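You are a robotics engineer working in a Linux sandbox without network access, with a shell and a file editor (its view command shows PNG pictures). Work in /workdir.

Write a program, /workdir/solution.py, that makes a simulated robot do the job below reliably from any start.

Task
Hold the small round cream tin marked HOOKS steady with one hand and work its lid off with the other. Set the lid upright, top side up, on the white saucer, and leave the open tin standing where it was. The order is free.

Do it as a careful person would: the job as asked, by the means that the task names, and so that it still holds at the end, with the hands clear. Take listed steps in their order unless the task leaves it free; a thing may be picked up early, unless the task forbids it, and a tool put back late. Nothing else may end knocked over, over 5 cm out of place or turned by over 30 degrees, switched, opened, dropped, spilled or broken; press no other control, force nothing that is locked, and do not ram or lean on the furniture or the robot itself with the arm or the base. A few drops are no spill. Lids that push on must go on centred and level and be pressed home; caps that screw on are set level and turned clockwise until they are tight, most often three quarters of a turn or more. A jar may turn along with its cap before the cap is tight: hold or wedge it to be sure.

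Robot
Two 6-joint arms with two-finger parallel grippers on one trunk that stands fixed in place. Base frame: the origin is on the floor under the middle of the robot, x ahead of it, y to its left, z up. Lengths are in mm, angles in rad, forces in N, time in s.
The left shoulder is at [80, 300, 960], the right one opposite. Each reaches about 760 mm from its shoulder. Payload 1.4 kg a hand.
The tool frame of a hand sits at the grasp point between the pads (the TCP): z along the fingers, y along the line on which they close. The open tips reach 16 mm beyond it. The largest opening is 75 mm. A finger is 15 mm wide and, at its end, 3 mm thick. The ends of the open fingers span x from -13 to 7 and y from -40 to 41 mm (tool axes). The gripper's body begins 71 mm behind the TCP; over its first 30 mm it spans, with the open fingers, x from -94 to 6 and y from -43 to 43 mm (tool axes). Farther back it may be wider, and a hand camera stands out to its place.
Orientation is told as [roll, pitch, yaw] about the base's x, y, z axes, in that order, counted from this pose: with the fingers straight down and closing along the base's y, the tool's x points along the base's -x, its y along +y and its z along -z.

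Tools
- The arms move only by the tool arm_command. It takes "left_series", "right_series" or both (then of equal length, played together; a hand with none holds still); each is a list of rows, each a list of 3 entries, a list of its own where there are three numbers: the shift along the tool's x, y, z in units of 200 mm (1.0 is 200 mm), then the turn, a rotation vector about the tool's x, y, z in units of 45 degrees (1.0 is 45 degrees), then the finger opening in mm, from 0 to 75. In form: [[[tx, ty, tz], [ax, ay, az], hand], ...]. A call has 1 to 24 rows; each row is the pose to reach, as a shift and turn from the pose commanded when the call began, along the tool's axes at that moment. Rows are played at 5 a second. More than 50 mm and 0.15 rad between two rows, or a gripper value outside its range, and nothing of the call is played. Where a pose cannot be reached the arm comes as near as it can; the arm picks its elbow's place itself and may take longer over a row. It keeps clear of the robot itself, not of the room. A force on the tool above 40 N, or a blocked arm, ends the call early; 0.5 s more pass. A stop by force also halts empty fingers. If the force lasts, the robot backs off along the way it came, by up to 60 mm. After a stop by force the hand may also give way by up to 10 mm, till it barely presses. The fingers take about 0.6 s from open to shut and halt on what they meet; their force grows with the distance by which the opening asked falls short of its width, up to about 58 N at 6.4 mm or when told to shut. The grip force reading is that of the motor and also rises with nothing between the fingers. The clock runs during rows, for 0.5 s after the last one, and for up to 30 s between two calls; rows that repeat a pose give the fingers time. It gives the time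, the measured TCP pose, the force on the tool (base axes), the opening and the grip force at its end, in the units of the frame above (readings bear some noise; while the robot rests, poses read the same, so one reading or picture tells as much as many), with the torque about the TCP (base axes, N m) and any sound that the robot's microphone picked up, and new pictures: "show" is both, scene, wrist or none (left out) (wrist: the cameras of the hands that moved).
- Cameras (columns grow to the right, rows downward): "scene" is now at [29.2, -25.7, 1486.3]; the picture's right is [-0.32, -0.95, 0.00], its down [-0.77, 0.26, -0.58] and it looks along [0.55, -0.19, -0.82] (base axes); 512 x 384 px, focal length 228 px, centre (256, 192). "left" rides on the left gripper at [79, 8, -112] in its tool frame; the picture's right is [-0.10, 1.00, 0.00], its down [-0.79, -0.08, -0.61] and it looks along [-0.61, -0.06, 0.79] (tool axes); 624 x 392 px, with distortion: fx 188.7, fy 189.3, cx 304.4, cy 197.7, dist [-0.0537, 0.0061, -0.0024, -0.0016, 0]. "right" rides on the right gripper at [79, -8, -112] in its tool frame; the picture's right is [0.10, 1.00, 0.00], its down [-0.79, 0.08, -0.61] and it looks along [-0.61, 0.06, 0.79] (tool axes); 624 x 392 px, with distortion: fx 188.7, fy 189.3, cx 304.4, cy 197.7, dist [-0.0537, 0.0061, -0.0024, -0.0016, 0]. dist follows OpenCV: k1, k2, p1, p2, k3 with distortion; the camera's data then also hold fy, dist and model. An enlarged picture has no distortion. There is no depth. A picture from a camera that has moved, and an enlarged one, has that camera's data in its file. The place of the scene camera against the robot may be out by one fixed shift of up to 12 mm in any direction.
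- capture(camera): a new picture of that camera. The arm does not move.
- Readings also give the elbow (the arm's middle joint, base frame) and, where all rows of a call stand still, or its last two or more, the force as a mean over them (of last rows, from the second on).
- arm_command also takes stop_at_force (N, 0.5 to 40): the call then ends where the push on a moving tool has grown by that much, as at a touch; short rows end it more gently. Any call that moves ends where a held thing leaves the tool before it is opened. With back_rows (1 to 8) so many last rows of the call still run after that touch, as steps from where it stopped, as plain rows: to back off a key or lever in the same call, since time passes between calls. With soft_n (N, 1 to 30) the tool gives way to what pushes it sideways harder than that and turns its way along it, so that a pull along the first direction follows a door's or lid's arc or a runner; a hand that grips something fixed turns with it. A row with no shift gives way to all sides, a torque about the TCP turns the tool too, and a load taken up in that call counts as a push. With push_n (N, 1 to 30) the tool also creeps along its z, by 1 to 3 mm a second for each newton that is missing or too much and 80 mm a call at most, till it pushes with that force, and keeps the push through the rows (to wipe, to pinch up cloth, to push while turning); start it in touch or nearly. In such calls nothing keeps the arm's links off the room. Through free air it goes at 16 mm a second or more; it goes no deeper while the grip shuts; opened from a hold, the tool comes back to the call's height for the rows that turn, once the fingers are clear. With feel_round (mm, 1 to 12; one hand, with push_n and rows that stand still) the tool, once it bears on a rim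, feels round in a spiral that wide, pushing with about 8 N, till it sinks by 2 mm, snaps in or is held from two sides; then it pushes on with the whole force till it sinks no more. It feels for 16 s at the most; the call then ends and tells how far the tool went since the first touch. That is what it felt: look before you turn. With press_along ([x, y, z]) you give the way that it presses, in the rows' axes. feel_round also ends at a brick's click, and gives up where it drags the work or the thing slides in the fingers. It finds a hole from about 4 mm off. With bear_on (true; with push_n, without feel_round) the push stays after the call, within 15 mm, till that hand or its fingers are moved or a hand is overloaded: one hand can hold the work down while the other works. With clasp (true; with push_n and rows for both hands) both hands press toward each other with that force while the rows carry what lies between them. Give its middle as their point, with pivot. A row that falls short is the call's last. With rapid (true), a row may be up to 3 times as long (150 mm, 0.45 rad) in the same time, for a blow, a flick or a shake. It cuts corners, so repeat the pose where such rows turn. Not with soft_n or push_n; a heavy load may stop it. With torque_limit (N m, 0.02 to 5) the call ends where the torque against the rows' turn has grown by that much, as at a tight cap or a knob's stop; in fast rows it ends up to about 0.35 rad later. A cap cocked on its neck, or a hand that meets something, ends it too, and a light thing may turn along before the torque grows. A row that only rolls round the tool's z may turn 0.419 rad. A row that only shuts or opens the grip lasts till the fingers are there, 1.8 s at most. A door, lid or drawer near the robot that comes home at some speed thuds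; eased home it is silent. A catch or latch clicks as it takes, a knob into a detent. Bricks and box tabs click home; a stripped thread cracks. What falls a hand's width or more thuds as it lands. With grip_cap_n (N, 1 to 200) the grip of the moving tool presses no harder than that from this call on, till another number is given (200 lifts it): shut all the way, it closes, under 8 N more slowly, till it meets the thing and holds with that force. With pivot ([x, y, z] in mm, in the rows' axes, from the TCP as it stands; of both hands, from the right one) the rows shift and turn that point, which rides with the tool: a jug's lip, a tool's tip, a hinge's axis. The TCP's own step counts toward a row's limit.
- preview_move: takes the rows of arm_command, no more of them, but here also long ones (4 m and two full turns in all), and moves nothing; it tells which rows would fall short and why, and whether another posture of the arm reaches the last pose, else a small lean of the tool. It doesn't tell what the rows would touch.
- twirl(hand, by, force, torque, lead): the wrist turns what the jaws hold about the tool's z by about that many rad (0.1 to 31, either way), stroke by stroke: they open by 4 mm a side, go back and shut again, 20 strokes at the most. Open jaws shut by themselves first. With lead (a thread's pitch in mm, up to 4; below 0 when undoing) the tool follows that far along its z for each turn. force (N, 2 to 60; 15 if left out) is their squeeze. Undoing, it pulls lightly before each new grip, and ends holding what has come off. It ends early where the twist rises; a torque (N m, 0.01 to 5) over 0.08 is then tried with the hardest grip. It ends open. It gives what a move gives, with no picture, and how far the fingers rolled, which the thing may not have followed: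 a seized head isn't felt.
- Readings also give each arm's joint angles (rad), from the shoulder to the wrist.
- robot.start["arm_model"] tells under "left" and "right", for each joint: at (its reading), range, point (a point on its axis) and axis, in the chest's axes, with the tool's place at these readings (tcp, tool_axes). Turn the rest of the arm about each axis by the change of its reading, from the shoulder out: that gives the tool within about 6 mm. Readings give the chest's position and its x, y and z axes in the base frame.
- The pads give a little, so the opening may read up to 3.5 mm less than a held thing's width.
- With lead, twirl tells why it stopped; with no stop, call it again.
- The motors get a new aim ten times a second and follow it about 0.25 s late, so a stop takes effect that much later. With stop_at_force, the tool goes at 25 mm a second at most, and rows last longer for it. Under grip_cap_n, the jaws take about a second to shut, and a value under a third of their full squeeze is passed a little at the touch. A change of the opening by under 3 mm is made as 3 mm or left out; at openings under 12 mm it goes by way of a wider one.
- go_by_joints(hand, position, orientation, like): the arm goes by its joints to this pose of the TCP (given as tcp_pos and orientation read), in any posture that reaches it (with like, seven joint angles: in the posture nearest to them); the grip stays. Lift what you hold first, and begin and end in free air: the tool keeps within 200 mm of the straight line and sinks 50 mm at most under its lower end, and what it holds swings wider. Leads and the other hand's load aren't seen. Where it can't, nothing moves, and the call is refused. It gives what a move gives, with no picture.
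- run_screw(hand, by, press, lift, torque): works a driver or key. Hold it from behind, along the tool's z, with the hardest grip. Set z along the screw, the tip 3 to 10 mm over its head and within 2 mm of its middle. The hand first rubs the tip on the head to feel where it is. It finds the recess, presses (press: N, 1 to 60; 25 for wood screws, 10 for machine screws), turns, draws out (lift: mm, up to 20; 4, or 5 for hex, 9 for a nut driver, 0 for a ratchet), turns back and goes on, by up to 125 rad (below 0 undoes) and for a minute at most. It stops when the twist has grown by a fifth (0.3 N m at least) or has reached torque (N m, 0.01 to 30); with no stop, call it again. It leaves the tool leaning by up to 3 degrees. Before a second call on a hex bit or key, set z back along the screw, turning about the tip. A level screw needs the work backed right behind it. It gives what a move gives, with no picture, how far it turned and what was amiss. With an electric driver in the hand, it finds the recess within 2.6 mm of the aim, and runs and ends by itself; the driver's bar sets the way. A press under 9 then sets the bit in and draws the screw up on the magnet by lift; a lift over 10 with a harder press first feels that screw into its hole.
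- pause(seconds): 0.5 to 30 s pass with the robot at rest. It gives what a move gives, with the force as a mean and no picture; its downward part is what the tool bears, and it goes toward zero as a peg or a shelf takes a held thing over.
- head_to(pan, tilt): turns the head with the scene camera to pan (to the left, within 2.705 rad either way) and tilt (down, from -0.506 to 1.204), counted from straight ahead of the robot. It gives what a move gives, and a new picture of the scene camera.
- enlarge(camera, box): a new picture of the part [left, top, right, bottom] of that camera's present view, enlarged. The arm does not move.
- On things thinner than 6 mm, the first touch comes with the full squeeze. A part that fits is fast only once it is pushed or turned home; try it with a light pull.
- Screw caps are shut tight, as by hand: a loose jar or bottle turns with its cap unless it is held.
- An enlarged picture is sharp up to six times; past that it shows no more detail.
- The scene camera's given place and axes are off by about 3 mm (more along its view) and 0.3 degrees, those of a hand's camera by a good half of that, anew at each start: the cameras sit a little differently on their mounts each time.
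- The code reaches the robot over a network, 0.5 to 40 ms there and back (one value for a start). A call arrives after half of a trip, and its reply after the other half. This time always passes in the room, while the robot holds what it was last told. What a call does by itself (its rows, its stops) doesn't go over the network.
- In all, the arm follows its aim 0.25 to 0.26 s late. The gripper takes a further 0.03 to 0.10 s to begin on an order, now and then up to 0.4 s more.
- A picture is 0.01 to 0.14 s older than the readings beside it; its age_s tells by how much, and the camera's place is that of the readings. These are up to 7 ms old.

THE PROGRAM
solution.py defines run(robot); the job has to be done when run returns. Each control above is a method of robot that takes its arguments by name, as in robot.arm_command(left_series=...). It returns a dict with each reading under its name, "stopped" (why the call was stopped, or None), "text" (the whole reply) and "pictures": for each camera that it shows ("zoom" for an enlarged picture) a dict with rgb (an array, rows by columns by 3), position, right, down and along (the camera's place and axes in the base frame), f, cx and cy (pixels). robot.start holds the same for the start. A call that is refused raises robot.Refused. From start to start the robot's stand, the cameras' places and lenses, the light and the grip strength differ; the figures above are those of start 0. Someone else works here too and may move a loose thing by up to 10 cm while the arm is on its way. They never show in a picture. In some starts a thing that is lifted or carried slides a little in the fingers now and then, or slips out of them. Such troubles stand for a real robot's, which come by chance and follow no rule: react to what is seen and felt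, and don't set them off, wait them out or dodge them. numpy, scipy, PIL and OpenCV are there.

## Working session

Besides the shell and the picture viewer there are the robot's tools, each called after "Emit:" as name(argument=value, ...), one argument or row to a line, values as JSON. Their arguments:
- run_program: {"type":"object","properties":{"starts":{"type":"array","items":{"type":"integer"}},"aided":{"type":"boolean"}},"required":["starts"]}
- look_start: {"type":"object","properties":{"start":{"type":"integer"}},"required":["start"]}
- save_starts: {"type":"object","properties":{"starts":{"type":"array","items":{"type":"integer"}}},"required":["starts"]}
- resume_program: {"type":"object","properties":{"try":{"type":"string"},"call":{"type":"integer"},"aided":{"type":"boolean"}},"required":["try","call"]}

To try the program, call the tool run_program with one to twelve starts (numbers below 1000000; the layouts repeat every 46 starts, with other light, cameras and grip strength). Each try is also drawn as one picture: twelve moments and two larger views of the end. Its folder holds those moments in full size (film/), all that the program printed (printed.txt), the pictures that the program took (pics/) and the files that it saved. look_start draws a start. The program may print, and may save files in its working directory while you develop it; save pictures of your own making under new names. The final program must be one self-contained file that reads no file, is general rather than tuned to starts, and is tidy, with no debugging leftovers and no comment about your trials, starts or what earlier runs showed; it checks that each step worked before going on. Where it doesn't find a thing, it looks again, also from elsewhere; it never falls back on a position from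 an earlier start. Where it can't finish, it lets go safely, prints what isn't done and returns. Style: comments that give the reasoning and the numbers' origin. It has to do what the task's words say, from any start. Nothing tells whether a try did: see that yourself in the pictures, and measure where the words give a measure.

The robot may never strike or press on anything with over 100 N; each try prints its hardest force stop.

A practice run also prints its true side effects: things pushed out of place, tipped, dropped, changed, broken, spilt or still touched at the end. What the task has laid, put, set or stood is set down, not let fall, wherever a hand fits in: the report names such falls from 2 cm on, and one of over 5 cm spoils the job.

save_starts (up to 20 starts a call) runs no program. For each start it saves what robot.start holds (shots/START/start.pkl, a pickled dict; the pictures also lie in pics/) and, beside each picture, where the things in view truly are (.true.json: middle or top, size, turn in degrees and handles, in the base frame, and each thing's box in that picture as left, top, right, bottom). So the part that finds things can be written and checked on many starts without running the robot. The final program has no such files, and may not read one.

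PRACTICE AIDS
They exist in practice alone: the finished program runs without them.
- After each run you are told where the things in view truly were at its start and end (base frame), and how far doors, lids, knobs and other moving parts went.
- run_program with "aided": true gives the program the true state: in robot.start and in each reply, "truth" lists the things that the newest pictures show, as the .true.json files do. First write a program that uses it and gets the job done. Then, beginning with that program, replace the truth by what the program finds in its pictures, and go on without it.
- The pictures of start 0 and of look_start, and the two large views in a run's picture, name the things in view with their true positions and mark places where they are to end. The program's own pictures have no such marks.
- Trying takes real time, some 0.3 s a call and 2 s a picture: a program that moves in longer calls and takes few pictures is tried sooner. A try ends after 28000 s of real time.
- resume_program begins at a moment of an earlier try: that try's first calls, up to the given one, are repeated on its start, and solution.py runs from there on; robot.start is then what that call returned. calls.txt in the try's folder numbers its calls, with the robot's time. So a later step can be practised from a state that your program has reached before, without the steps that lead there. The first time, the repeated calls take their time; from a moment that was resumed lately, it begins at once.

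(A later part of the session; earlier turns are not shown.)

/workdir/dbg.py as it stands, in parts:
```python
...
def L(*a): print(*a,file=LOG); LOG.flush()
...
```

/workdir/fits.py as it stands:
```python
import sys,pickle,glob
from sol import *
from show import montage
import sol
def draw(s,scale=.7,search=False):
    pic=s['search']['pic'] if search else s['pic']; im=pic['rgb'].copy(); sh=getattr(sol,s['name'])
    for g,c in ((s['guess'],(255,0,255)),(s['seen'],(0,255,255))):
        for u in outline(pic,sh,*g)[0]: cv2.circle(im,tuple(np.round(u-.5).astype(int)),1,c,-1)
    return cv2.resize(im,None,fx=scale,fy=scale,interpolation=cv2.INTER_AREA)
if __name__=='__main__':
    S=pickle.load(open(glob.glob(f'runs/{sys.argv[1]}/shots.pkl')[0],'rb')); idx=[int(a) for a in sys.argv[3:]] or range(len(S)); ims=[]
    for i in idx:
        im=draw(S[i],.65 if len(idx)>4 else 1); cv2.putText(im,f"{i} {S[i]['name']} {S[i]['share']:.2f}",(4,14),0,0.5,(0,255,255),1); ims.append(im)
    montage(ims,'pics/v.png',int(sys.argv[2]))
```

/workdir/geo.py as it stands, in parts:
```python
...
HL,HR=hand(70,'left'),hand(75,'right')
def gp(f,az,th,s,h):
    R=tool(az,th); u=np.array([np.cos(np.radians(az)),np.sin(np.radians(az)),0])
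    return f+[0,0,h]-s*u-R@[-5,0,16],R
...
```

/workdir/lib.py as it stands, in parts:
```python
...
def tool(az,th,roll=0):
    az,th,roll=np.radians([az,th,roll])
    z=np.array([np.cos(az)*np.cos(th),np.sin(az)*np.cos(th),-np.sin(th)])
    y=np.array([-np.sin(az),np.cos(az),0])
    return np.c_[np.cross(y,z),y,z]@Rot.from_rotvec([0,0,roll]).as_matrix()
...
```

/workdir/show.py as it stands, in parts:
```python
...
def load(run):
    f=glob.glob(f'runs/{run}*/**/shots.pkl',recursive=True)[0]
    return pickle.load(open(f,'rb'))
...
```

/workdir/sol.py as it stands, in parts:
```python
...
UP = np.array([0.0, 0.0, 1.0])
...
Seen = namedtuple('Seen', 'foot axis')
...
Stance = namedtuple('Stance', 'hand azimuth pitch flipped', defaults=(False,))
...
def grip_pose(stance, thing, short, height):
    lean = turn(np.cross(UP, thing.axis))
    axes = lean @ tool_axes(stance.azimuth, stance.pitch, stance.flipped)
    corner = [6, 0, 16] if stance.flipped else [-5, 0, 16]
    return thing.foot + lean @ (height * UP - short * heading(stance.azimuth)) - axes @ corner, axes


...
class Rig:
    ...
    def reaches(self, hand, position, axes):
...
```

```bash
cd /workdir && cut -c1-260 runs/021_start3/log.txt | head -90
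```

```text
PARK None None []
  jump 2 r p=[ 478.5 -469.4 1000.6] p-aim=[-1.5  0.6  0.6] rot=[-0.1  0.  -0.2] F=[-5.6  3.3 -3.3] w=75.1 g=0.0
  jump 4 l p=[ 478.9  470.8 1001.4] p-aim=[-1.1  0.8  1.4] rot=[0.2 0.1 0.2] F=[-2.   0.  -0.2] w=75.1 g=0.0
calib left [-1.5  0.6  2.8]
calib right [-2.   1.5  1.1]
PARK 6 5.3 []
  look 9 scene #0 SAUCER [ 617.4 -203.7  881.1] ax[-0.5  0.3] q=0.81 sc=0.84  | tin[670.   0. 886.]y-90t0 saucer[ 630. -200.  868.]y-90t0
  look 10 scene OPEN_TIN [707.5 -11.9 866.8] sc=0.26 NONE | tin[670.   0. 886.]y-90t0 saucer[ 630. -200.  868.]y-90t0
  look 12 scene #1 CLOSED_TIN [671.3  -7.2 866.2] ax[ 0.3 -0.1] q=0.92 sc=0.76  | tin[670.   0. 886.]y-90t0 saucer[ 630. -200.  868.]y-90t0
FETCH_TIN 12 6.7 []
TAKE 12 6.7 [(25, 37)]
  jump 14 r p=[582.3 -49.8 976.6] p-aim=[-0.5  2.3  1. ] rot=[ 0.2 -0.2  0.5] F=[2.5 1.2 0.6] w=75.1 g=0.0
  look 15 right #2 CLOSED_TIN [669.8  -3.  842.2] ax[ 4.3 -1.3] q=0.94 sc=0.55  | tin[670.   0. 886.]y-90t0 in lid[670.   0. 908.]y-90t0 saucer[ 630. -200.  868.]y-90t0
  go 16 13.1 n=1 err=[ 1.4 -0.7 -4. ] [ 0.6  0.6 -0.2] r p=[602.6 -38.5 932.2] p-aim=[-1.4  0.7  4. ] rot=[-0.6 -0.6  0.2] F=[-9.8 -5.  -1.1] w=75.1 g=0.0
  look 17 right #3 CLOSED_TIN [672.4  -3.1 844. ] ax[ 4.2 -1.2] q=0.92 sc=0.71  | tin[670.   0. 886.]y-90t0 in lid[670.   0. 908.]y-90t0 saucer[ 630. -200.  868.]y-90t0
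  go 19 15.4 n=2 err=[-0.6 -1.1 -1.5] [-0.   0.1 -0.3] r p=[636.6 -22.4 902.5] p-aim=[0.  2.  7.1] rot=[-0.3 -0.9  0.4] F=[-7.4 -2.9  0. ] w=75.1 g=0.1
  look 20 right #4 CLOSED_TIN [673.9  -2.5 846.9] ax[ 4.1 -1.3] q=0.83 sc=0.63  | tin[670.   0. 886.]y-90t0 in lid[670.   0. 908.]y-90t0 saucer[ 630. -200.  868.]y-90t0
  go 22 17.4 n=2 err=[0.3 0.3 1.6] [0.1 0.  0.1] r p=[655.1 -14.6 900.2] p-aim=[0.1 1.8 4.1] rot=[-0.1 -0.3  0.2] F=[-9.9 -3.9 -1.5] w=75.1 g=0.1
  jaws 23 r p=[656.2 -13.9 899.7] p-aim=[1.2 2.5 3.6] rot=[ 0.2 -0.8  0.2] F=[1.2 0.6 0.8] w=71.8 g=3.3
  SQ right CLOSED_TIN False 71.8
  jaws 24 r p=[655.1 -14.4 899.1] p-aim=[0.1 2.  3. ] rot=[ 0.1 -0.3  0.3] F=[-5.2 -1.9  0.3] w=74.7 g=0.1
  go 26 22.0 n=2 err=[-0.5 -1.6 -1.7] [-0.3  0.4 -0.2] r p=[638.  -21.4 905.6] p-aim=[ -1.5   0.8 -12.7] rot=[-0.2  1.1  0.2] F=[12.4  5.3  0.8] w=74.7 g=0.1
  look 27 right #5 CLOSED_TIN [679.2   0.2 848.3] ax[ 4.  -1.4] q=0.75 sc=0.56  | tin[676.   2. 886.]y-92t0 in lid[676.   2. 908.]y-92t0 saucer[ 630. -200.  868.]y-90t0
  go 29 24.3 n=2 err=[-1.   0.  -1.3] [-0.2  0.1 -0.1] r p=[640.7 -12.3 906.8] p-aim=[ 1.6 -0.9  6.3] rot=[ 0.5 -0.6  0.5] F=[-4.4 -3.1  0.3] w=74.7 g=0.2
  look 30 right #6 CLOSED_TIN [679.    1.6 847.6] ax[ 3.7 -1.3] q=0.93 sc=0.70  | tin[676.   2. 886.]y-92t0 in lid[676.   2. 908.]y-92t0 saucer[ 630. -200.  868.]y-90t0
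  go 35 28.8 n=5 err=[-0.9  1.  -2.6] [-0.   0.2  0.1] r p=[659.4  -6.7 905.1] p-aim=[0.5 1.  3.5] rot=[-0.1 -0.1  0.2] F=[-1.2  0.8  0.4] w=74.7 g=0.1
  jaws 36 r p=[660.1  -6.4 905.4] p-aim=[1.2 1.3 3.8] rot=[-0.  -0.4  0.1] F=[-1.2  0.  -0.5] w=71.8 g=0.0
  SQ right CLOSED_TIN False 71.8
  jaws 37 r p=[660.3  -6.7 905.3] p-aim=[1.4 1.  3.7] rot=[-0.  -0.3  0.1] F=[-2.9 -1.1 -0.7] w=74.7 g=0.1
  go 41 34.8 n=4 err=[-1.9 -0.2 -4.9] [-0.2  0.4  0.1] r p=[641.1 -10.5 909.6] p-aim=[ 0.8  0.9 -4.5] rot=[-0.3  0.4  0.2] F=[7.8 4.  1.4] w=74.7 g=0.0
  look 42 right #7 CLOSED_TIN [685.5   0.7 847.8] ax[ 3.5 -1.4] q=0.84 sc=0.61  | tin[681.   4. 886.]y-88t0 in lid[681.   4. 908.]y-88t0 saucer[ 630. -200.  868.]y-90t0
  go 44 37.5 n=2 err=[-1.2 -0.5 -1.1] [ 0.1  0.3 -0.3] r p=[651.8 -23.4 905.2] p-aim=[-0.4  1.5  4.6] rot=[ 0.2 -0.3 -0.1] F=[-8.4 -3.1 -0.8] w=74.7 g=0.0
  look 45 right #8 CLOSED_TIN [684.8   2.2 847.3] ax[ 4.2 -1.2] q=0.88 sc=0.65  | tin[681.   4. 886.]y-88t0 in lid[681.   4. 908.]y-88t0 saucer[ 630. -200.  868.]y-90t0
  go 50 41.9 n=5 err=[ -2.9  -2.7 -28.3] [-1.2  2.4 -0.1] r p=[670.5  -9.1 930.3] p-aim=[ 3.5  0.1 14. ] rot=[ 0.7 -1.7 -0.2] F=[-3.4 -1.2  2.4] w=74.7 g=0.1
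  jaws 51 r p=[667.8 -10.6 922. ] p-aim=[ 0.8 -1.4  5.7] rot=[-0.  -0.6 -0.3] F=[-4.2 -1.5  0.7] w=71.8 g=0.3
  SQ right CLOSED_TIN False 71.8
  jaws 52 r p=[668.5 -10.2 927. ] p-aim=[ 1.5 -1.  10.7] rot=[ 0.3 -1.  -0.2] F=[-2.2 -1.9  0.8] w=74.7 g=0.2
  go 54 46.8 n=2 err=[0.7 0.2 1.7] [ 0.2 -0.1  0. ] r p=[649.9 -22.4 902.4] p-aim=[ -0.2   0.7 -10.4] rot=[-0.6  0.9 -0.2] F=[14.4  5.9 -0.5] w=74.7 g=0.1
  look 55 right #9 CLOSED_TIN [694.2   4.2 848.1] ax[ 4.2 -1.3] q=0.72 sc=0.51  | tin[691.   6. 886.]y-92t0 in lid[691.   6. 908.]y-92t0 saucer[ 630. -200.  868.]y-90t0
  go 57 49.1 n=2 err=[-1.1  0.7 -2.3] [-0.2  0.2 -0.2] r p=[657.4 -13.3 907.6] p-aim=[ 2.6 -1.3  9.7] rot=[ 0.7 -1.   0.3] F=[-1.9 -1.4  0.8] w=74.7 g=0.0
  look 58 right #10 CLOSED_TIN [694.2   7.3 847.8] ax[ 4.  -1.3] q=0.92 sc=0.70  | tin[691.   6. 886.]y-92t0 in lid[691.   6. 908.]y-92t0 saucer[ 630. -200.  868.]y-90t0
   !! 59 50.2 None ['right hand out of reach, approached as far as the arm can: row 2 (row 2: the arm is stretched; short by 4.0 mm and 0.0 rad)']
   xx move a move ended early (out of reach)
   xx go a move ended early (out of reach)
   xx take a move ended early (out of reach)
   xx fetch_tin a move ended early (out of reach)
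LET_GO 59 50.2 []
RELEASE 59 50.2 []
  jaws 61 r p=[667.6  -7.6 909.8] p-aim=[-2.2 -1.2 -8.4] rot=[-0.5  1.1 -0. ] F=[-2.9 -2.3  0.8] w=74.7 g=0.0
PARK 63 55.2 []
  jump 65 r p=[ 480.  -472.9  992.5] p-aim=[ 0.  -2.9 -7.5] rot=[ 0.1  0.7 -0.6] F=[ 1.8 -1.5 -0.6] w=74.7 g=0.0
  look 68 scene #11 SAUCER [ 617.3 -203.7  881.1] ax[-0.6  0.3] q=0.88 sc=0.85  | tin[695.   7. 886.]y-93t0 saucer[ 630. -200.  868.]y-90t0
  look 69 scene OPEN_TIN [ 772.6 -300.1  845.4] sc=0.27 NONE | tin[695.   7. 886.]y-93t0 saucer[ 630. -200.  868.]y-90t0
  look 71 scene #12 CLOSED_TIN [696.5  -0.7 866.1] ax[0.2 0. ] q=0.93 sc=0.72  | tin[695.   7. 886.]y-93t0 saucer[ 630. -200.  868.]y-90t0
FETCH_TIN 71 59.0 []
TAKE 71 59.0 [(25, 31)]
  jump 73 r p=[607.  -43.8 982.7] p-aim=[-0.4  1.4  8.7] rot=[ 0.3 -0.7  0.5] F=[-0.6  0.   1.6] w=74.7 g=0.0
  look 74 right #13 CLOSED_TIN [694.9   5.2 841.6] ax[ 4.3 -1.6] q=0.88 sc=0.53  | tin[695.   7. 886.]y-93t0 in lid[695.   7. 908.]y-93t0 saucer[ 630. -200.  868.]y-90t0
  go 75 65.5 n=1 err=[ 2.8 -0.5 -3.9] [ 0.3  0.5 -0.3] r p=[625.4 -30.4 929.7] p-aim=[-2.8  0.5  3.9] rot=[-0.3 -0.5  0.3] F=[-6.7 -2.8 -1.2] w=74.7 g=0.1
  look 76 right #14 CLOSED_TIN [698.    4.6 843.3] ax[ 4.2 -1.5] q=0.88 sc=0.68  | tin[695.   7. 886.]y-93t0 in lid[695.   7. 908.]y-93t0 saucer[ 630. -200.  868.]y-90t0
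  go 78 67.8 n=2 err=[-0.  -0.9 -0.7] [ 0.2  0.2 -0.1] r p=[661.  -15.  899.3] p-aim=[-0.1  2.4  6.3] rot=[-0.3 -0.8  0.3] F=[-4.1 -1.6  0.5] w=74.7 g=0.0
  look 79 right #15 CLOSED_TIN [698.7   5.1 846.2] ax[ 4.2 -1.5] q=0.00 sc=0.43 NONE | tin[695.   7. 886.]y-93t0 in lid[695.   7. 908.]y-93t0 saucer[ 630. -200.  868.]y-90t0
   xx take the right camera does not see the tin where it should be
   xx fetch_tin the right camera does not see the tin where it should be
LET_GO 79 67.8 []
RELEASE 79 67.8 []
  jaws 81 r p=[660.7 -14.3 900.1] p-aim=[-0.3  0.7  0.8] rot=[ 0.  -0.1  0.1] F=[-0.2 -0.4 -0.4] w=74.7 g=0.2
PARK 83 73.2 []
  jump 85 r p=[ 480.3 -470.4  994.3] p-aim=[ 0.3 -0.4 -5.7] rot=[ 0.2  0.7 -0.3] F=[-1.6  1.2 -2.4] w=74.7 g=0.2
  look 88 scene #16 SAUCER [ 618.  -204.   880.4] ax[-0.6  0.3] q=0.90 sc=0.85  | tin[695.   7. 886.]y-93t0 saucer[ 630. -200.  868.]y-90t0
  look 89 scene OPEN_TIN [ 772.6 -300.1  845.4] sc=0.26 NONE | tin[695.   7. 886.]y-93t0 saucer[ 630. -200.  868.]y-90t0
  look 91 scene #17 CLOSED_TIN [696.2  -0.7 866.5] ax[ 0.2 -0. ] q=0.94 sc=0.73  | tin[695.   7. 886.]y-93t0 saucer[ 630. -200.  868.]y-90t0
FETCH_TIN 91 76.9 []
TAKE 91 76.9 [(25, 31)]
  jump 93 r p=[607.  -42.9 983. ] p-aim=[-0.4  2.3  9. ] rot=[ 0.4 -0.8  0.6] F=[-0.7 -0.3  2.2] w=74.7 g=0.0
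  look 94 right #18 CLOSED_TIN [694.7   5.4 841.3] ax[ 4.3 -1.6] q=0.88 sc=0.55  | tin[695.   7. 886.]y-93t0 in lid[695.   7. 908.]y-93t0 saucer[ 630. -200.  868.]y-90t0
  go 95 83.5 n=1 err=[ 2.9 -0.4 -2.8] [ 0.4  0.3 -0.3] r p=[625.2 -30.4 928.3] p-aim=[-2.9  0.4  2.8] rot=[-0.4 -0.3  0.3] F=[-8.1 -3.6  0.3] w=74.7 g=0.1
  look 96 right #19 CLOSED_TIN [698.    4.6 843.2] ax[ 4.3 -1.6] q=0.85 sc=0.68  | tin[695.   7. 886.]y-93t0 in lid[695.   7. 908.]y-93t0 saucer[ 630. -200.  868.]y-90t0
  go 98 85.7 n=2 err=[-0.3  0.1  0.3] [0.1 0.  0.1] r p=[661.3 -16.1 898.2] p-aim=[-1.2  0.6  5. ] rot=[-0.4 -0.6  0.1] F=[-6.6 -2.5  0.1] w=74.7 g=0.0
  look 99 right #20 CLOSED_TIN [698.7   5.1 846.1] ax[ 4.3 -1.6] q=0.00 sc=0.44 NONE | tin[695.   7. 886.]y-93t0 in lid[695.   7. 908.]y-93t0 saucer[ 630. -200.  868.]y-90t0
   xx take the right camera does not see the tin where it should be
   xx fetch_tin the right camera does not see the tin where it should be
LET_GO 99 85.7 []
RELEASE 99 85.7 []
  jaws 101 r p=[660.9 -15.6 899.3] p-aim=[-0.4  0.5  1.1] rot=[ 0.1 -0.2  0. ] F=[-0.3 -0.3  0.8] w=74.7 g=0.1
PARK 103 90.9 []
  jump 105 r p=[ 479.6 -472.3  991.2] p-aim=[-0.4 -2.3 -8.8] rot=[ 0.2  1.1 -0.8] F=[-0.2  0.7 -2. ] w=74.7 g=0.0
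  look 108 scene #21 SAUCER [ 617.6 -203.8  880.9] ax[-0.5  0.3] q=0.90 sc=0.85  | tin[695.   7. 886.]y-93t0 saucer[ 630. -200.  868.]y-90t0
  look 109 scene OPEN_TIN [720.    3.4 876. ] sc=0.27 NONE | tin[695.   7. 886.]y-93t0 saucer[ 630. -200.  868.]y-90t0
  look 111 scene #22 CLOSED_TIN [696.5  -0.7 866.1] ax[0.2 0. ] q=0.93 sc=0.73  | tin[695.   7. 886.]y-93t0 saucer[ 630. -200.  868.]y-90t0
```

```bash
cd /workdir && python3 fits.py 021_start3 3 4 9 15 2 3 13 && cat show.py && ls runs/021_start3 && cat start0/pics/000_scene.json | head -c 1500; ls shots/0 shots/0/pics; cat shots/0/pics/000_scene.true.json | head -c 3000
```

```text
import sys,pickle,cv2,numpy as np,glob
def load(run):
    f=glob.glob(f'runs/{run}*/**/shots.pkl',recursive=True)[0]
    return pickle.load(open(f,'rb'))
def montage(ims,out,cols=2):
    H=max(i.shape[0] for i in ims); W=max(i.shape[1] for i in ims)
    ims=[cv2.copyMakeBorder(i,0,H-i.shape[0],0,W-i.shape[1],0) for i in ims]
    while len(ims)%cols: ims.append(ims[0]*0)
    cv2.imwrite(out,np.vstack([np.hstack(ims[i:i+cols]) for i in range(0,len(ims),cols)])[...,::-1])
if __name__=='__main__':
    S=load(sys.argv[1]); cols=int(sys.argv[2]); idx=[int(a) for a in sys.argv[3:]] or range(len(S))
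    ims=[]
    for i in idx:
        im=S[i]['pic']['rgb'].copy(); cv2.putText(im,f"{i} {S[i]['name']}",(4,16),0,0.55,(0,255,255),2); ims.append(im)
    montage(ims,'pics/v.png',cols)
calls.txt
film
film.png
log.txt
pics
printed.txt
shots.pkl
solution.py
{"position": [29.2, -25.7, 1486.3], "right": [-0.3232, -0.9463, 0.0], "down": [-0.7717, 0.2636, -0.5788], "along": [0.5478, -0.1871, -0.8154], "f": 227.6, "cx": 256.0, "cy": 192.0, "age_s": 0.045}shots/0:
pics
start.pkl

shots/0/pics:
000_left.json
000_left.png
000_left.true.json
000_right.json
000_right.png
000_right.true.json
000_scene.json
000_scene.png
000_scene.true.json
{"time_s": 0.0, "things": [{"name": "tin", "centre": [670.0, 0.0, 886.0], "size": [71.0, 71.0, 51.0], "yaw": -90.0, "tilt": 0, "foot_top_z": [860.0, 911.0], "box": [183, 150, 204, 164]}, {"name": "pink-rimmed saucer", "centre": [630.0, -200.0, 868.0], "size": [139.0, 139.0, 16.0], "yaw": -90.0, "tilt": 0, "foot_top_z": [860.0, 875.0], "box": [230, 136, 267, 163]}, {"name": "marker pen", "centre": [780.0, -310.0, 869.0], "size": [135.0, 20.0, 18.0], "yaw": -82.0, "tilt": 0, "foot_top_z": [860.0, 878.0], "box": [247, 114, 277, 127]}, {"name": "tin lid", "centre": [670.0, 0.0, 908.0], "size": [78.0, 78.0, 13.0], "yaw": -90.0, "tilt": 0, "foot_top_z": [902.0, 915.0], "box": [180, 138, 203, 156]}, {"name": "contents card", "centre": [805.0, -170.0, 860.0], "size": [130.0, 90.0, 1.0], "yaw": -90.0, "tilt": 0, "foot_top_z": [860.0, 861.0], "box": [212, 116, 247, 135]}, {"name": "wrapped bundle", "centre": [830.0, 350.0, 888.0], "size": [100.0, 94.0, 56.0], "yaw": -80.0, "tilt": 0, "foot_top_z": [860.0, 916.0], "box": [76, 131, 108, 157]}, {"name": "rabbit figurine", "centre": [809.0, 471.0, 910.0], "size": [63.0, 60.0, 100.0], "yaw": 160.0, "tilt": 0, "foot_top_z":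 [860.0, 960.0], "box": [36, 141, 70, 163]}]}
```

View /workdir/pics/v.png

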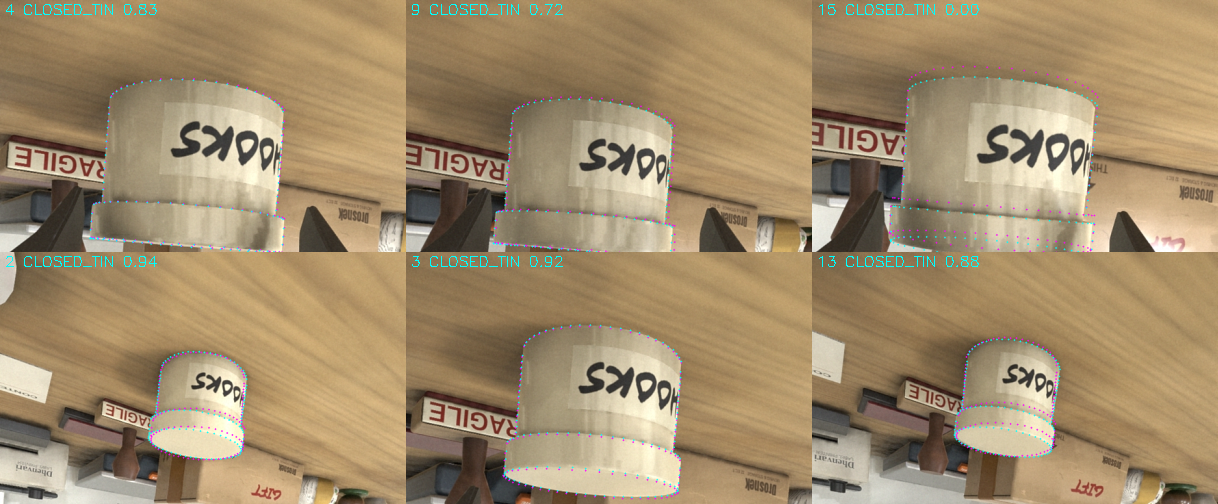

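```bash
cd /workdir && sed -n '/^class Job/,$p' sol_v1.py; ls runs | sed 's/_start.*//' | uniq -c
```

```text
class Job:
    def __init__(self, robot):
        self.rig = Rig(robot)
        self.held = {}
        self.level = {hand: UP for hand in HANDS}
        self.home = None
        self.home_stance = None
        self.tin_stance = None

    def park(self, *hands):
        side = {'left': 1, 'right': -1}
        goals = {h: (np.array([480.0, 470 * side[h], BENCH_Z + 140]), tool_axes(22 * side[h], 70)) for h in hands}
        for hand in hands:
            self.rig.jump(hand, *goals[hand])

    def find(self, shape):
        seen = self.rig.look('scene', shape, Seen(BENCH_MIDDLE, UP), BENCH_HALF)
        ray = seen.foot - self.rig.head['position']
        return Seen(seen.foot + ray * (BENCH_Z - seen.foot[2]) / ray[2], UP)

    def expect(self, hand, shape, near, *args, **kwargs):
        seen = self.rig.look(hand, shape, near, *args, **kwargs)
        if seen is None:
            raise Setback(f'the {hand} camera does not see the thing where it should be')
        return seen

    def stance_for(self, thing, grip, hands, azimuth=None, pitches=(40, 37, 34, 31, 28)):
        for pitch in pitches:
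            for hand in hands:
                shoulder = self.rig.robot.start['arm_model'][hand]['point'][0]
                outward = np.degrees(np.arctan2(thing.foot[1] - shoulder[1], thing.foot[0] - shoulder[0]))
                stance = Stance(hand, outward if azimuth is None else azimuth, pitch)
                if self.rig.reaches(hand, *grip_pose(stance, thing, grip.short - 10, grip.height + 35)):
                    return stance
        raise Setback('no hand reaches there')

    def take(self, stance, grip, thing):
        rig, hand = self.rig, stance.hand
        rig.jump(hand, *grip_pose(stance._replace(pitch=min(stance.pitch, 44)), thing, grip.short + 80, max(grip.height + 62, 90)))
        thing = self.expect(hand, grip.shape, thing, (40, 40, 25), 0.1)
        rig.go(hand, *grip_pose(stance, thing, grip.short + 55, grip.height + 28), tolerance=4)
        thing = self.expect(hand, grip.shape, thing, lean=0.1)
        shape = TIN_TOP if stance.flipped else grip.shape
        rig.go(hand, *grip_pose(stance, thing, grip.short + 20, grip.height + 2), tolerance=2)
        thing = self.expect(hand, shape, thing)
        for _ in range(3):
            rig.go(hand, *grip_pose(stance, thing, grip.short, grip.height), 8)
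            thing = self.expect(hand, shape, thing)
            miss = grip_pose(stance, thing, grip.short, grip.height)[0] - rig.pose(hand)[0]
            if np.linalg.norm(miss * [1, 1, 0.5]) < 2.2:
                break
        rig.set_jaws(hand, SHUT)
        if not grip.widths[0] < rig.width(hand) < grip.widths[1]:
            raise Setback(f'the {hand} jaws shut to {rig.width(hand)} mm')
        self.note_hold(hand, self.expect(hand, shape, thing))
        return thing

    def note_hold(self, hand, thing):
        position, axes = self.rig.pose(hand)
        self.held[hand] = Seen(axes.T @ (thing.foot - position), axes.T @ thing.axis)

    def in_hand(self, hand):
        position, axes = self.rig.pose(hand)
        return Seen(position + axes @ self.held[hand].foot, axes @ self.held[hand].axis)

    def carry_pose(self, stance, place, above=0):
        held = self.held[stance.hand]
        axes = grip_pose(stance, place, 0, 0)[1]
        axes = turn(np.cross(axes @ held.axis, place.axis)) @ axes
        return place.foot + above * UP - axes @ held.foot, axes

    def check_hold(self, hand, shape):
        if self.rig.width(hand) < 55:
            raise Setback(f'the {hand} hand has lost its hold')
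        self.note_hold(hand, self.expect(hand, shape, self.in_hand(hand), lean=0.02))

    def lift(self, hand, by):
        position, axes = self.rig.pose(hand)
        self.rig.go(hand, position + by * UP, axes, 6, 4)

    def set_down(self, stance, shape, place):
        rig, hand = self.rig, stance.hand
        self.check_hold(hand, shape)
        rig.go(hand, *self.carry_pose(stance, place, 10), 6, 2)
        goal, stalled = self.carry_pose(stance, place), 0
        for _ in range(14):
            before = rig.pose(hand)[0][2]
            rig.strain({hand: -4}, {hand: goal})
            now = rig.pose(hand)[0][2]
            stalled = stalled + 1 if before - now < 1.2 else 0
            if stalled >= (3 if now < goal[0][2] + 6 else 6):
                return
        raise Setback('found nothing to set the load on')

    def release(self, hand):
        rig = self.rig
        position, axes = rig.pose(hand)
        rig.move({hand: (position, axes)}, 6)
        rig.set_jaws(hand, OPEN)
        self.held.pop(hand, None)
        back = -unit(axes[:, 2] * [1, 1, 0])
        rig.move({hand: (position + 30 * back + 20 * UP, axes)}, 8)
        flatter = turn(max(0, -axes[2, 2] - 0.68) * 1.5 * np.cross(UP, back))
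        rig.move({hand: (position + 80 * back + 65 * UP, flatter @ axes)}, 20)

    def pull_lid(self):
        rig = self.rig
        rest = {hand: rig.pose(hand) for hand in HANDS}
        for _ in range(24):
            rig.strain({'left': -7, 'right': 7}, rest)
            parted = (rig.pose('right')[0] - rest['right'][0] - rig.pose('left')[0] + rest['left'][0])[2]
            if parted > 12:
                break
        else:
            raise Setback('the lid does not give')
        rig.move({'left': rest['left'], 'right': (rest['right'][0] + max(parted, 25) * UP, rest['right'][1])}, 10)

    def lay_lid(self, hand, saucer, bench):
        rig = self.rig
        place = Seen(np.r_[saucer.foot[:2], bench.foot[2]], bench.axis)
        stance = self.stance_for(place, PINCH_LID, (hand,))
        rig.go(hand, *self.carry_pose(stance, place, 42), 20, 4)
        place = self.expect(hand, SAUCER, place, (125, 125, 12))
        stance = self.stance_for(place, PINCH_LID, (hand,))
        rig.go(hand, *self.carry_pose(stance, place, 40), 12, 4)
        place = self.expect(hand, SAUCER, place, lean=0.03)
        self.set_down(stance, LID, Seen(place.foot + SAUCER_WELL * UP, place.axis))
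        self.release(hand)

    def carry(self, stance, shape, place):
        self.lift(stance.hand, 22)
        self.rig.go(stance.hand, *self.carry_pose(stance, place, 22), 14, 4)
        self.set_down(stance, shape, place)
        self.release(stance.hand)

    def run(self):
        rig = self.rig
        rig.turn_head(0)
        self.park(*HANDS)
        for hand in HANDS:
            rig.calibrate(hand)
        tin, saucer = self.find(CLOSED_TIN), self.find(SAUCER)
        stance = self.stance_for(tin, PINCH_TIN, ('right',))
        home = self.take(stance, PINCH_TIN, tin)
        self.carry(PULLER, CLOSED_TIN, Seen(np.r_[WORK_SPOT[:2], home.foot[2]], home.axis))
        self.park('right')
        tin, saucer = self.find(CLOSED_TIN), self.find(SAUCER)
        self.take(HOLDER, HOLD_BODY, tin)
        work = self.take(PULLER, PINCH_TIN, tin)
        self.pull_lid()
        foot, axis = self.held['right']
        self.held['right'] = Seen(foot + LID_SEAT * axis, axis)
        self.check_hold('right', LID)
        rig.move({'right': (rig.aim['right'][0] - 85 * heading(PULLER.azimuth), rig.aim['right'][1])}, 14)
        self.lay_lid('right', saucer, work)
        self.release('left')
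        self.park(*HANDS)
        body = self.find(OPEN_TIN)
        self.take(PULLER._replace(pitch=stance.pitch), CARRY_BODY, body)
        self.carry(stance, OPEN_TIN, home)
        self.park('right')
        self.find(OPEN_TIN), self.find(LID)


def run(robot):
    Job(robot).run()
      1 002
      1 004
      1 005
      1 006
      1 007
      1 008
      1 009
      1 010
      1 011
     12 012
      1 013
      1 014
      1 015
     12 016
      1 017
      1 018
      2 019
      1 020
      6 021
      4 022
```

```bash
cd /workdir && python3 -c "
import pickle
s=pickle.load(open('shots/0/start.pkl','rb'))
import pprint; pprint.pprint(s['arm_model']['right'])
print(s.keys())"; cat kin.py | head -60; cat geo2.py | head -60
```

```text
{'at': [0.00506, 0.4688, 0.0, 1.62822, 1.0465, 1.57743, -0.00454],
 'axis': [[0.0, 0.0, 1.0],
          [-0.005, 1.0, 0.0],
          [0.0, 0.0, 0.0],
          [-0.005, 1.0, 0.0],
          [-0.005, 1.0, 0.0],
          [-1.0, -0.005, 0.0018],
          [-0.0018, -0.0067, -1.0]],
 'point': [[60.0, -300.0, -40.9],
           [80.0, -299.9, 0.0],
           [80.0, -299.9, 0.0],
           [199.3, -299.3, 235.5],
           [441.3, -298.1, 164.4],
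           [480.6, -297.9, 90.3],
           [441.1, -298.3, 55.1]],
 'range': [[-2.58309, 3.01942],
           [-1.53589, 2.05949],
           [0.0, 0.0],
           [0.03491, 3.05433],
           [-1.53589, 1.53589],
           [0.03491, 3.10669],
           [-2.05949, 2.05949]],
 'slides': [False, False, False, False, False, False, False],
 'tcp': [396.8, -299.6, -75.8],
 'tool_axes': [[-1.0, -0.0095, 0.0018],
               [-0.0095, 0.9999, -0.0067],
               [-0.0018, -0.0067, -1.0]]}
dict_keys(['stopped', 'text', 'time', 'left_tcp_pos', 'left_orientation', 'left_contact_force', 'left_wrist_torque', 'left_gripper_width', 'left_grasp_force', 'left_joint angles', 'left_elbow', 'right_tcp_pos', 'right_orientation', 'right_contact_force', 'right_wrist_torque', 'right_gripper_width', 'right_grasp_force', 'right_joint angles', 'right_elbow', 'chest position', 'chest axes', 'head pan, tilt', 'pictures', 'arm_model'])
import numpy as np, pickle
from scipy.spatial.transform import Rotation as Rot
from scipy.optimize import least_squares
d=pickle.load(open('shots/0/start.pkl','rb'))
AM=d['arm_model']; CH=np.array(d['chest position'])
def fk(side,q,pts=False):
    m=AM[side]; R=np.eye(3); t=np.zeros(3); P=[]
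    for i in range(7):
        a=np.array(m['axis'][i]); p=np.array(m['point'][i])
        P.append(R@p+t+CH)
        if not a.any(): continue
        Ri=Rot.from_rotvec(a/np.linalg.norm(a)*(q[i]-m['at'][i])).as_matrix()
        t=R@(p-Ri@p)+t; R=R@Ri
    pos=R@np.array(m['tcp'])+t+CH; Rt=R@np.array(m['tool_axes']).T
    return (pos,Rt,P) if pts else (pos,Rt)
def tool(az,th,roll=0):
    z=np.array([np.cos(az)*np.cos(th),np.sin(az)*np.cos(th),-np.sin(th)])
    y=np.array([-np.sin(az),np.cos(az),0])
    R=np.c_[np.cross(y,z),y,z]
    return R@Rot.from_rotvec([0,0,roll]).as_matrix()
def ik(side,pos,R,q0=None):
    m=AM[side]; idx=[0,1,3,4,5,6]; rg=np.array(m['range'])[idx]
    def f(x):
        q=np.zeros(7); q[idx]=x; p,Rt=fk(side,q)
        return np.r_[p-pos,300*Rot.from_matrix(Rt@R.T).as_rotvec()]
    x0=np.array(m['at'] if q0 is None else q0)[idx]
    s=least_squares(f,x0,bounds=(rg[:,0],rg[:,1]))
    q=np.zeros(7); q[idx]=s.x
    return q,np.linalg.norm(s.fun)
if __name__=='__main__':
    np.set_printoptions(precision=2,suppress=True,linewidth=150)
    for side,sy in (('left',300),('right',-300)):
        for y in (0,-50,-100):
            az=np.arctan2(y-sy,670-60)
            for back,z in ((20,895),(10,885),(22,915)):
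                out=[]
                for th in range(20,70,5):
                    p=np.array([670,y,z])-back*np.array([np.cos(az),np.sin(az),0])
                    q,e=ik(side,p,tool(az,np.radians(th)))
                    out.append(f'{th}:{q[3]:.2f}' if e<1 else f'{th}:X{e:.0f}')
                print(side,y,back,z,round(np.degrees(az)),' '.join(out))
from geo import *
def gf(f,az,th,s,h,roll=180):
    R=tool(az,th,roll); u=np.array([np.cos(np.radians(az)),np.sin(np.radians(az)),0])
    return f+[0,0,h]-s*u-R@[6,0,16],R
f=np.zeros(3)
for thl in (45,50):
  p,R=gf(f,0,thl,1,25); L=HL@R.T+p; tree=cKDTree(L); print('lowest',L[:,2].min())
  for up in (0,15,30):
    for th in (30,35,40,45):
        out=[]
        for d in range(130,231,10):
            p,R=gp(f,d,th,12,46+up); out.append(int(tree.query(HR@R.T+p)[0].min()))
        print(thl,up,th,out)
for x,y in ((540,0),(540,60),(540,120),(570,60),(570,120),(600,120)):
    f=np.array([x,y,860.]); out=[]
    for az in range(-70,-121,-10):
        best=None
        for q6 in (-1.6,1.6):
            q,e=kin.ik('left',*gf(f,az,47,1,25),q0=[0,.8,0,1,1,2.3,q6])
            if best is None or e<best[1]: best=(q,e)
        q,e=best; out.append(f'{az}:{q[3]:.1f}/{q[4]:.1f}/{q[6]:.1f}' if e<1 else f'{az}:X{e:.0f}')
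    print(x,y,' '.join(out)); out=[]
    for az in range(40,101,10):
        q,e=kin.ik('right',*gp(f,az,40,12,45)); out.append(f'{az}:{q[3]:.1f}/{q[4]:.1f}' if e<1 else f'{az}:X')
    print('      R',' '.join(out))
```

```bash
cd /workdir && cat geo.py | head -50; cat > t8.py <<'E'
from sol import *
import pickle
class R: start=pickle.load(open('shots/0/start.pkl','rb'))
rig=Rig(R)
for x,y in ((545,20),(545,60),(530,20),(530,60),(560,40),(530,-20)):
    t=Seen(np.array([x,y,852.]),UP)
    print(x,y)
    for th in (40,):
        print('  R',th,' '.join(f"{az}:{max([u for u in range(0,220,20) if rig.reaches('right',*grip_pose(Stance('right',az,th),t,7,46+u))]+[-1])}" for az in range(50,101,5)))
    for th in (44,49,53):
        print('  L',th,' '.join(f"{az}:"+''.join('o' if rig.reaches('left',*grip_pose(Stance('left',az,th,True),t,s,h)) else 'X' for s,h in ((-3,10),(17,11),(52,38),(77,75),(-3,-100))) for az in range(-80,-121,-5)))
E
python3 t8.py
```

```text
import numpy as np, kin
from lib import tool
from scipy.spatial import cKDTree
def hand(w,side):
    P=[]
    zs=[16,1,-19,-33,-42,-55,-60,-71]; xs=[-5,-20,-41,-55,-65,-76,-85,-85]
    for z in np.arange(-71,16.1,2.9):
        x0=np.interp(-z,-np.array(zs),xs); t=np.interp(-z,[-16,15,52,71],[3,8,24,24])
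        for x in np.linspace(x0,6,max(3,int((6-x0)/3))):
            for y in (w/2,w/2+t/2,w/2+t):
                P+= [(x,y,z),(x,-y,z)]
    for x in np.arange(-94,7,5):
        for y in np.arange(-60,61,5):
            for z in (-71,-80,-90,-101):
                if abs(y)<46 or z>-85: P.append((x,y,z))
    for z in np.arange(-260,-100,6):
        for t in np.arange(0,6.28,.2): P.append((-44+(30 if z>-160 else 45)*np.cos(t),(30 if z>-160 else 45)*np.sin(t),z))
    cy=8 if side=='left' else -8
    for x in np.arange(-20,80,4):
        for dy in (-5,5):
            for dz in (-5,5): P.append((x,cy+dy,-123+dz))
    for a in (0,12,24):
        for b in (-12,0,12):
            for c in (-12,0,12): P.append(np.array([79,cy,-112])-a*np.array([-.61,0,.79])+b*np.array([.79,0,.61])+[0,c,0])
    return np.array(P,float)
HL,HR=hand(70,'left'),hand(75,'right')
def gp(f,az,th,s,h):
    R=tool(az,th); u=np.array([np.cos(np.radians(az)),np.sin(np.radians(az)),0])
    return f+[0,0,h]-s*u-R@[-5,0,16],R
if __name__=='__main__':
    f=np.zeros(3)
    p,R=gp(f,0,2,2,24); tree=cKDTree(HL@R.T+p)
    print('clearance: rows theta_R, cols separation',list(range(40,181,10)))
    for th in (35,40,45,50,55,60,65,70,80):
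        out=[]
        for d in range(40,181,10):
            p,R=gp(f,d,th,12,45); out.append(int(tree.query(HR@R.T+p)[0].min()))
        print(th,out)
    for y in (0,-60,-120,-180):
        f=np.array([525,y,860.])
        print('y',y,'right: az',list(range(10,121,10)))
        for th in (35,45,55,65,75):
            out=[]
            for az in range(10,121,10):
                q,e=kin.ik('right',*gp(f,az,th,12,45)); out.append(f'{q[3]:.1f}/{q[4]:.1f}' if e<1 else '   X   ')
            print('  ',th,' '.join(out))
        out=[]
        for az in range(20,-71,-10):
            q,e=kin.ik('left',*gp(f,az,2,2,24)); out.append(f'{az}:{q[1]:.1f}/{q[3]:.1f}/{q[4]:.1f}' if e<1 else f'{az}:X')
        print('   left',' '.join(out))
545 20
  R 40 50:200 55:180 60:180 65:160 70:140 75:140 80:100 85:80 90:40 95:0 100:-1
  L 44 -80:XXooX -85:ooooo -90:ooooo -95:ooooo -100:ooXXo -105:XXXXX -110:XXXXX -115:XXXXX -120:XXXXX
  L 49 -80:XXooX -85:ooooo -90:ooooo -95:ooooo -100:ooXXo -105:XXXXX -110:XXXXX -115:XXXXX -120:XXXXX
  L 53 -80:XXooX -85:ooooo -90:ooooo -95:ooooo -100:ooXXo -105:XXXXX -110:XXXXX -115:XXXXX -120:XXXXX
545 60
  R 40 50:180 55:160 60:160 65:140 70:120 75:100 80:80 85:60 90:20 95:-1 100:-1
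  L 44 -80:XoooX -85:ooooo -90:ooooo -95:oooXo -100:ooXXo -105:XXXXX -110:XXXXX -115:XXXXX -120:XXXXX
  L 49 -80:XoooX -85:ooooo -90:ooooo -95:oooXo -100:ooXXo -105:XXXXX -110:XXXXX -115:XXXXX -120:XXXXX
  L 53 -80:ooooo -85:ooooo -90:ooooo -95:oooXo -100:ooXXo -105:XXXXo -110:XXXXX -115:XXXXX -120:XXXXX
530 20
  R 40 50:200 55:200 60:200 65:180 70:160 75:160 80:140 85:100 90:80 95:40 100:0
  L 44 -80:XXooX -85:XoooX -90:ooooo -95:ooooo -100:oooXo -105:ooXXo -110:XXXXX -115:XXXXX -120:XXXXX
  L 49 -80:XXooX -85:ooooo -90:ooooo -95:ooooo -100:oooXo -105:ooXXo -110:XXXXX -115:XXXXX -120:XXXXX
  L 53 -80:XXooX -85:ooooo -90:ooooo -95:ooooo -100:oooXo -105:ooXXo -110:XXXXX -115:XXXXX -120:XXXXX
530 60
  R 40 50:180 55:180 60:180 65:160 70:140 75:120 80:100 85:80 90:60 95:20 100:-1
  L 44 -80:XoooX -85:ooooo -90:ooooo -95:ooooo -100:oooXo -105:oXXXo -110:XXXXX -115:XXXXX -120:XXXXX
  L 49 -80:XoooX -85:ooooo -90:ooooo -95:ooooo -100:oooXo -105:ooXXo -110:XXXXX -115:XXXXX -120:XXXXX
  L 53 -80:XoooX -85:ooooo -90:ooooo -95:ooooo -100:oooXo -105:ooXXo -110:XXXXX -115:XXXXX -120:XXXXX
560 40
  R 40 50:160 55:160 60:140 65:140 70:120 75:100 80:60 85:40 90:0 95:-1 100:-1
  L 44 -80:XXooX -85:ooooo -90:ooooo -95:oooXo -100:XXXXX -105:XXXXX -110:XXXXX -115:XXXXX -120:XXXXX
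  L 49 -80:XoooX -85:ooooo -90:ooooo -95:oooXo -100:XXXXo -105:XXXXX -110:XXXXX -115:XXXXX -120:XXXXX
  L 53 -80:XoooX -85:ooooo -90:ooooo -95:oooXo -100:XXXXo -105:XXXXX -110:XXXXX -115:XXXXX -120:XXXXX
530 -20
  R 40 50:200 55:200 60:200 65:200 70:180 75:160 80:140 85:120 90:100 95:60 100:20
  L 44 -80:XXXXX -85:XXooX -90:ooooo -95:ooooo -100:oooXo -105:XXXXo -110:XXXXX -115:XXXXX -120:XXXXX
  L 49 -80:XXXXX -85:XXooX -90:ooooo -95:ooooo -100:oooXo -105:XXXXo -110:XXXXX -115:XXXXX -120:XXXXX
  L 53 -80:XXXXX -85:XXooX -90:ooooo -95:ooooo -100:oooXo -105:XXXXo -110:XXXXX -115:XXXXX -120:XXXXX
```

```bash
cd /workdir && cat > geo3.py <<'E'
from geo import *
def gf(f,az,th,s,h,roll=180):
    R=tool(az,th,roll); u=np.array([np.cos(np.radians(az)),np.sin(np.radians(az)),0])
    return f+[0,0,h]-s*u-R@[6,0,16],R
f=np.zeros(3)
for thl,s,h in ((53,2,13.5),(49,-3,10),(47,-3,11),(45,-4,13)):
  p,R=gf(f,-90,thl,s,h); L=HL@R.T+p; tree=cKDTree(L); 
  body=L[((L-p)@R[:,2])<-20]
  print(thl,'lowest',L[:,2].min().round(1),'body',body[:,2].min().round(1),'lid clr',round(s+(42-h)/np.tan(np.radians(thl)),1))
  for up in (0,15,30):
    for th in (37,40):
        out=[]
        for az in range(45,91,5):
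            p,R=gp(f,az,th,9,45+up); out.append(int(tree.query(HR@R.T+p)[0].min()))
        print('   up',up,'th',th,out)
E
python3 geo3.py
```

```text
53 lowest 6.9 body 13.7 lid clr 23.5
   up 0 th 37 [2, 4, 6, 10, 13, 16, 19, 22, 24, 27]
   up 0 th 40 [2, 4, 7, 10, 13, 16, 19, 22, 24, 27]
   up 15 th 37 [10, 13, 16, 18, 21, 24, 27, 29, 31, 33]
   up 15 th 40 [10, 12, 13, 15, 17, 19, 21, 23, 25, 26]
   up 30 th 37 [19, 21, 22, 23, 24, 25, 27, 29, 31, 33]
   up 30 th 40 [17, 18, 19, 20, 21, 22, 24, 25, 27, 29]
49 lowest 2.8 body 5.8 lid clr 24.8
   up 0 th 37 [2, 4, 7, 9, 12, 15, 18, 21, 24, 26]
   up 0 th 40 [2, 5, 7, 10, 13, 16, 19, 21, 24, 27]
   up 15 th 37 [11, 14, 16, 19, 22, 25, 28, 31, 33, 36]
   up 15 th 40 [12, 14, 17, 20, 23, 25, 28, 30, 32, 34]
   up 30 th 37 [19, 21, 22, 24, 26, 28, 30, 32, 35, 37]
   up 30 th 40 [17, 18, 19, 21, 23, 25, 27, 29, 31, 33]
47 lowest 3.5 body 4.7 lid clr 25.9
   up 0 th 37 [2, 5, 7, 10, 12, 15, 18, 21, 23, 26]
   up 0 th 40 [2, 5, 8, 10, 13, 16, 19, 21, 24, 27]
   up 15 th 37 [12, 14, 17, 20, 23, 25, 28, 31, 34, 36]
   up 15 th 40 [12, 15, 18, 20, 23, 26, 29, 31, 34, 37]
   up 30 th 37 [20, 22, 25, 27, 29, 32, 34, 37, 39, 41]
   up 30 th 40 [17, 19, 21, 23, 26, 28, 30, 33, 35, 38]
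45 lowest 2.7 body 2.7 lid clr 25.0
   up 0 th 37 [1, 3, 6, 8, 11, 14, 17, 19, 22, 24]
   up 0 th 40 [1, 4, 6, 9, 12, 14, 17, 20, 22, 25]
   up 15 th 37 [11, 14, 16, 19, 22, 24, 27, 30, 32, 35]
   up 15 th 40 [12, 14, 17, 20, 22, 25, 28, 30, 33, 35]
   up 30 th 37 [22, 24, 27, 30, 32, 35, 38, 40, 43, 45]
   up 30 th 40 [18, 21, 23, 26, 28, 31, 34, 36, 39, 41]
```

```bash
cd /workdir && grep -h -B2 -A2 "SQ left\|SQ right OPEN" runs/021*/log.txt | grep "jaws\|SQ\|held" | sed 's/p=.*F=/F=/' | cut -c1-150 | head -70
```

```text
  jaws 79 l F=[ 0.6  0.  -0.1] w=67.0 g=32.1
  jaws 80 l F=[-0.3  1.  -0.4] w=66.6 g=52.1
  SQ left CLOSED_TIN True 66.6
  held left s=1.5 side=-0.8 h=13.5 th=53.3 roll=-0.2 w=66.6
  jaws 271 l F=[-0.1 -0.2  0.1] w=71.0 g=0.1
  SQ left CLOSED_TIN False 71.0
  jaws 272 l F=[ 2.4 -1.2  0.3] w=75.1 g=0.1
  jaws 81 l F=[-6.5  2.  -0.1] w=65.4 g=17.7
  jaws 82 l F=[-0.8  0.7  0.7] w=64.6 g=49.7
  SQ left CLOSED_TIN True 64.6
  held left s=7.1 side=-2.1 h=12.1 th=53.4 roll=-0.0 w=64.6
  jaws 77 l F=[-0.6 -0.1  0.3] w=66.5 g=27.7
  jaws 78 l F=[-0.9  1.4 -0.1] w=66.2 g=55.3
  SQ left CLOSED_TIN True 66.2
  held left s=0.7 side=-1.1 h=16.4 th=52.9 roll=-0.2 w=66.2
  jaws 109 l F=[-3.6  1.6  1. ] w=63.6 g=3.5
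  SQ left CLOSED_TIN False 63.6
  jaws 110 l F=[-3.6  1.5  0.9] w=74.4 g=0.1
```

```bash
cd /workdir && grep -h "held" runs/016*/log.txt | cut -c1-150 | head -70
```

```text
  held right s=17.6 side=0.3 h=48.7 th=40.0 roll=0.0 w=68.5
  held right s=18.4 side=0.7 h=48.6 th=40.0 roll=-0.0 w=68.5
  held left s=6.7 side=-2.0 h=17.6 th=52.2 roll=0.1 w=64.5
  held right s=13.6 side=0.3 h=48.9 th=39.6 roll=-0.3 w=71.5
  held right s=15.0 side=0.7 h=6.8 th=40.2 roll=-0.4 w=71.0
  held right s=13.9 side=0.8 h=7.1 th=39.5 roll=-0.3 w=71.0
  held right s=3.8 side=0.7 h=39.2 th=40.3 roll=0.2 w=64.5
  held right s=1.3 side=0.2 h=48.5 th=40.1 roll=0.5 w=64.2
  held right s=13.9 side=-0.3 h=47.8 th=40.1 roll=0.0 w=70.3
  held right s=13.5 side=-0.3 h=47.5 th=40.0 roll=-0.1 w=70.3
  held left s=7.2 side=-0.4 h=14.4 th=52.0 roll=0.2 w=64.4
  held right s=12.5 side=-0.7 h=45.2 th=40.2 roll=0.7 w=70.7
  held right s=14.2 side=-1.1 h=3.6 th=41.1 roll=0.9 w=70.3
  held right s=12.8 side=0.5 h=50.0 th=36.9 roll=0.3 w=70.7
  held right s=12.8 side=1.3 h=50.2 th=36.6 roll=0.1 w=70.7
  held right s=16.1 side=-0.8 h=46.7 th=40.1 roll=-0.0 w=69.5
  held right s=16.6 side=-1.1 h=47.1 th=40.2 roll=0.0 w=69.5
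  held right s=14.6 side=-0.1 h=45.7 th=36.8 roll=0.2 w=69.9
  held right s=16.0 side=-0.6 h=46.0 th=36.7 roll=0.2 w=69.9
  held right s=13.9 side=0.7 h=48.1 th=37.1 roll=-0.0 w=70.4
  held right s=16.1 side=0.8 h=49.0 th=35.9 roll=-0.1 w=70.4
  held left s=6.3 side=-2.4 h=17.4 th=51.9 roll=0.2 w=65.1
  held right s=13.2 side=0.7 h=49.2 th=40.1 roll=-0.3 w=71.5
  held right s=12.9 side=0.4 h=7.0 th=41.6 roll=-0.2 w=71.5
  held right s=12.7 side=0.8 h=7.2 th=41.3 roll=-0.4 w=71.5
  held right s=4.4 side=0.4 h=39.6 th=38.0 roll=-0.1 w=64.4
  held right s=-0.8 side=-0.5 h=40.3 th=38.1 roll=-0.0 w=64.4
  held right s=12.2 side=0.6 h=49.0 th=40.1 roll=0.0 w=71.2
  held right s=12.5 side=0.4 h=49.3 th=39.8 roll=-0.1 w=71.2
  held left s=6.4 side=-0.8 h=14.1 th=51.9 roll=-0.1 w=64.7
  held right s=12.9 side=0.8 h=44.0 th=40.4 roll=-0.1 w=70.7
  held right s=13.5 side=0.4 h=2.4 th=40.6 roll=0.2 w=70.5
  held right s=14.1 side=0.6 h=2.4 th=40.1 roll=0.1 w=70.5
  held right s=4.7 side=0.4 h=38.2 th=40.3 roll=-0.4 w=64.5
  held right s=4.7 side=0.0 h=37.8 th=39.5 roll=-0.1 w=64.5
  held right s=12.9 side=0.8 h=50.1 th=36.7 roll=-0.0 w=71.0
  held right s=12.8 side=1.8 h=49.8 th=36.4 roll=-0.2 w=71.0
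```

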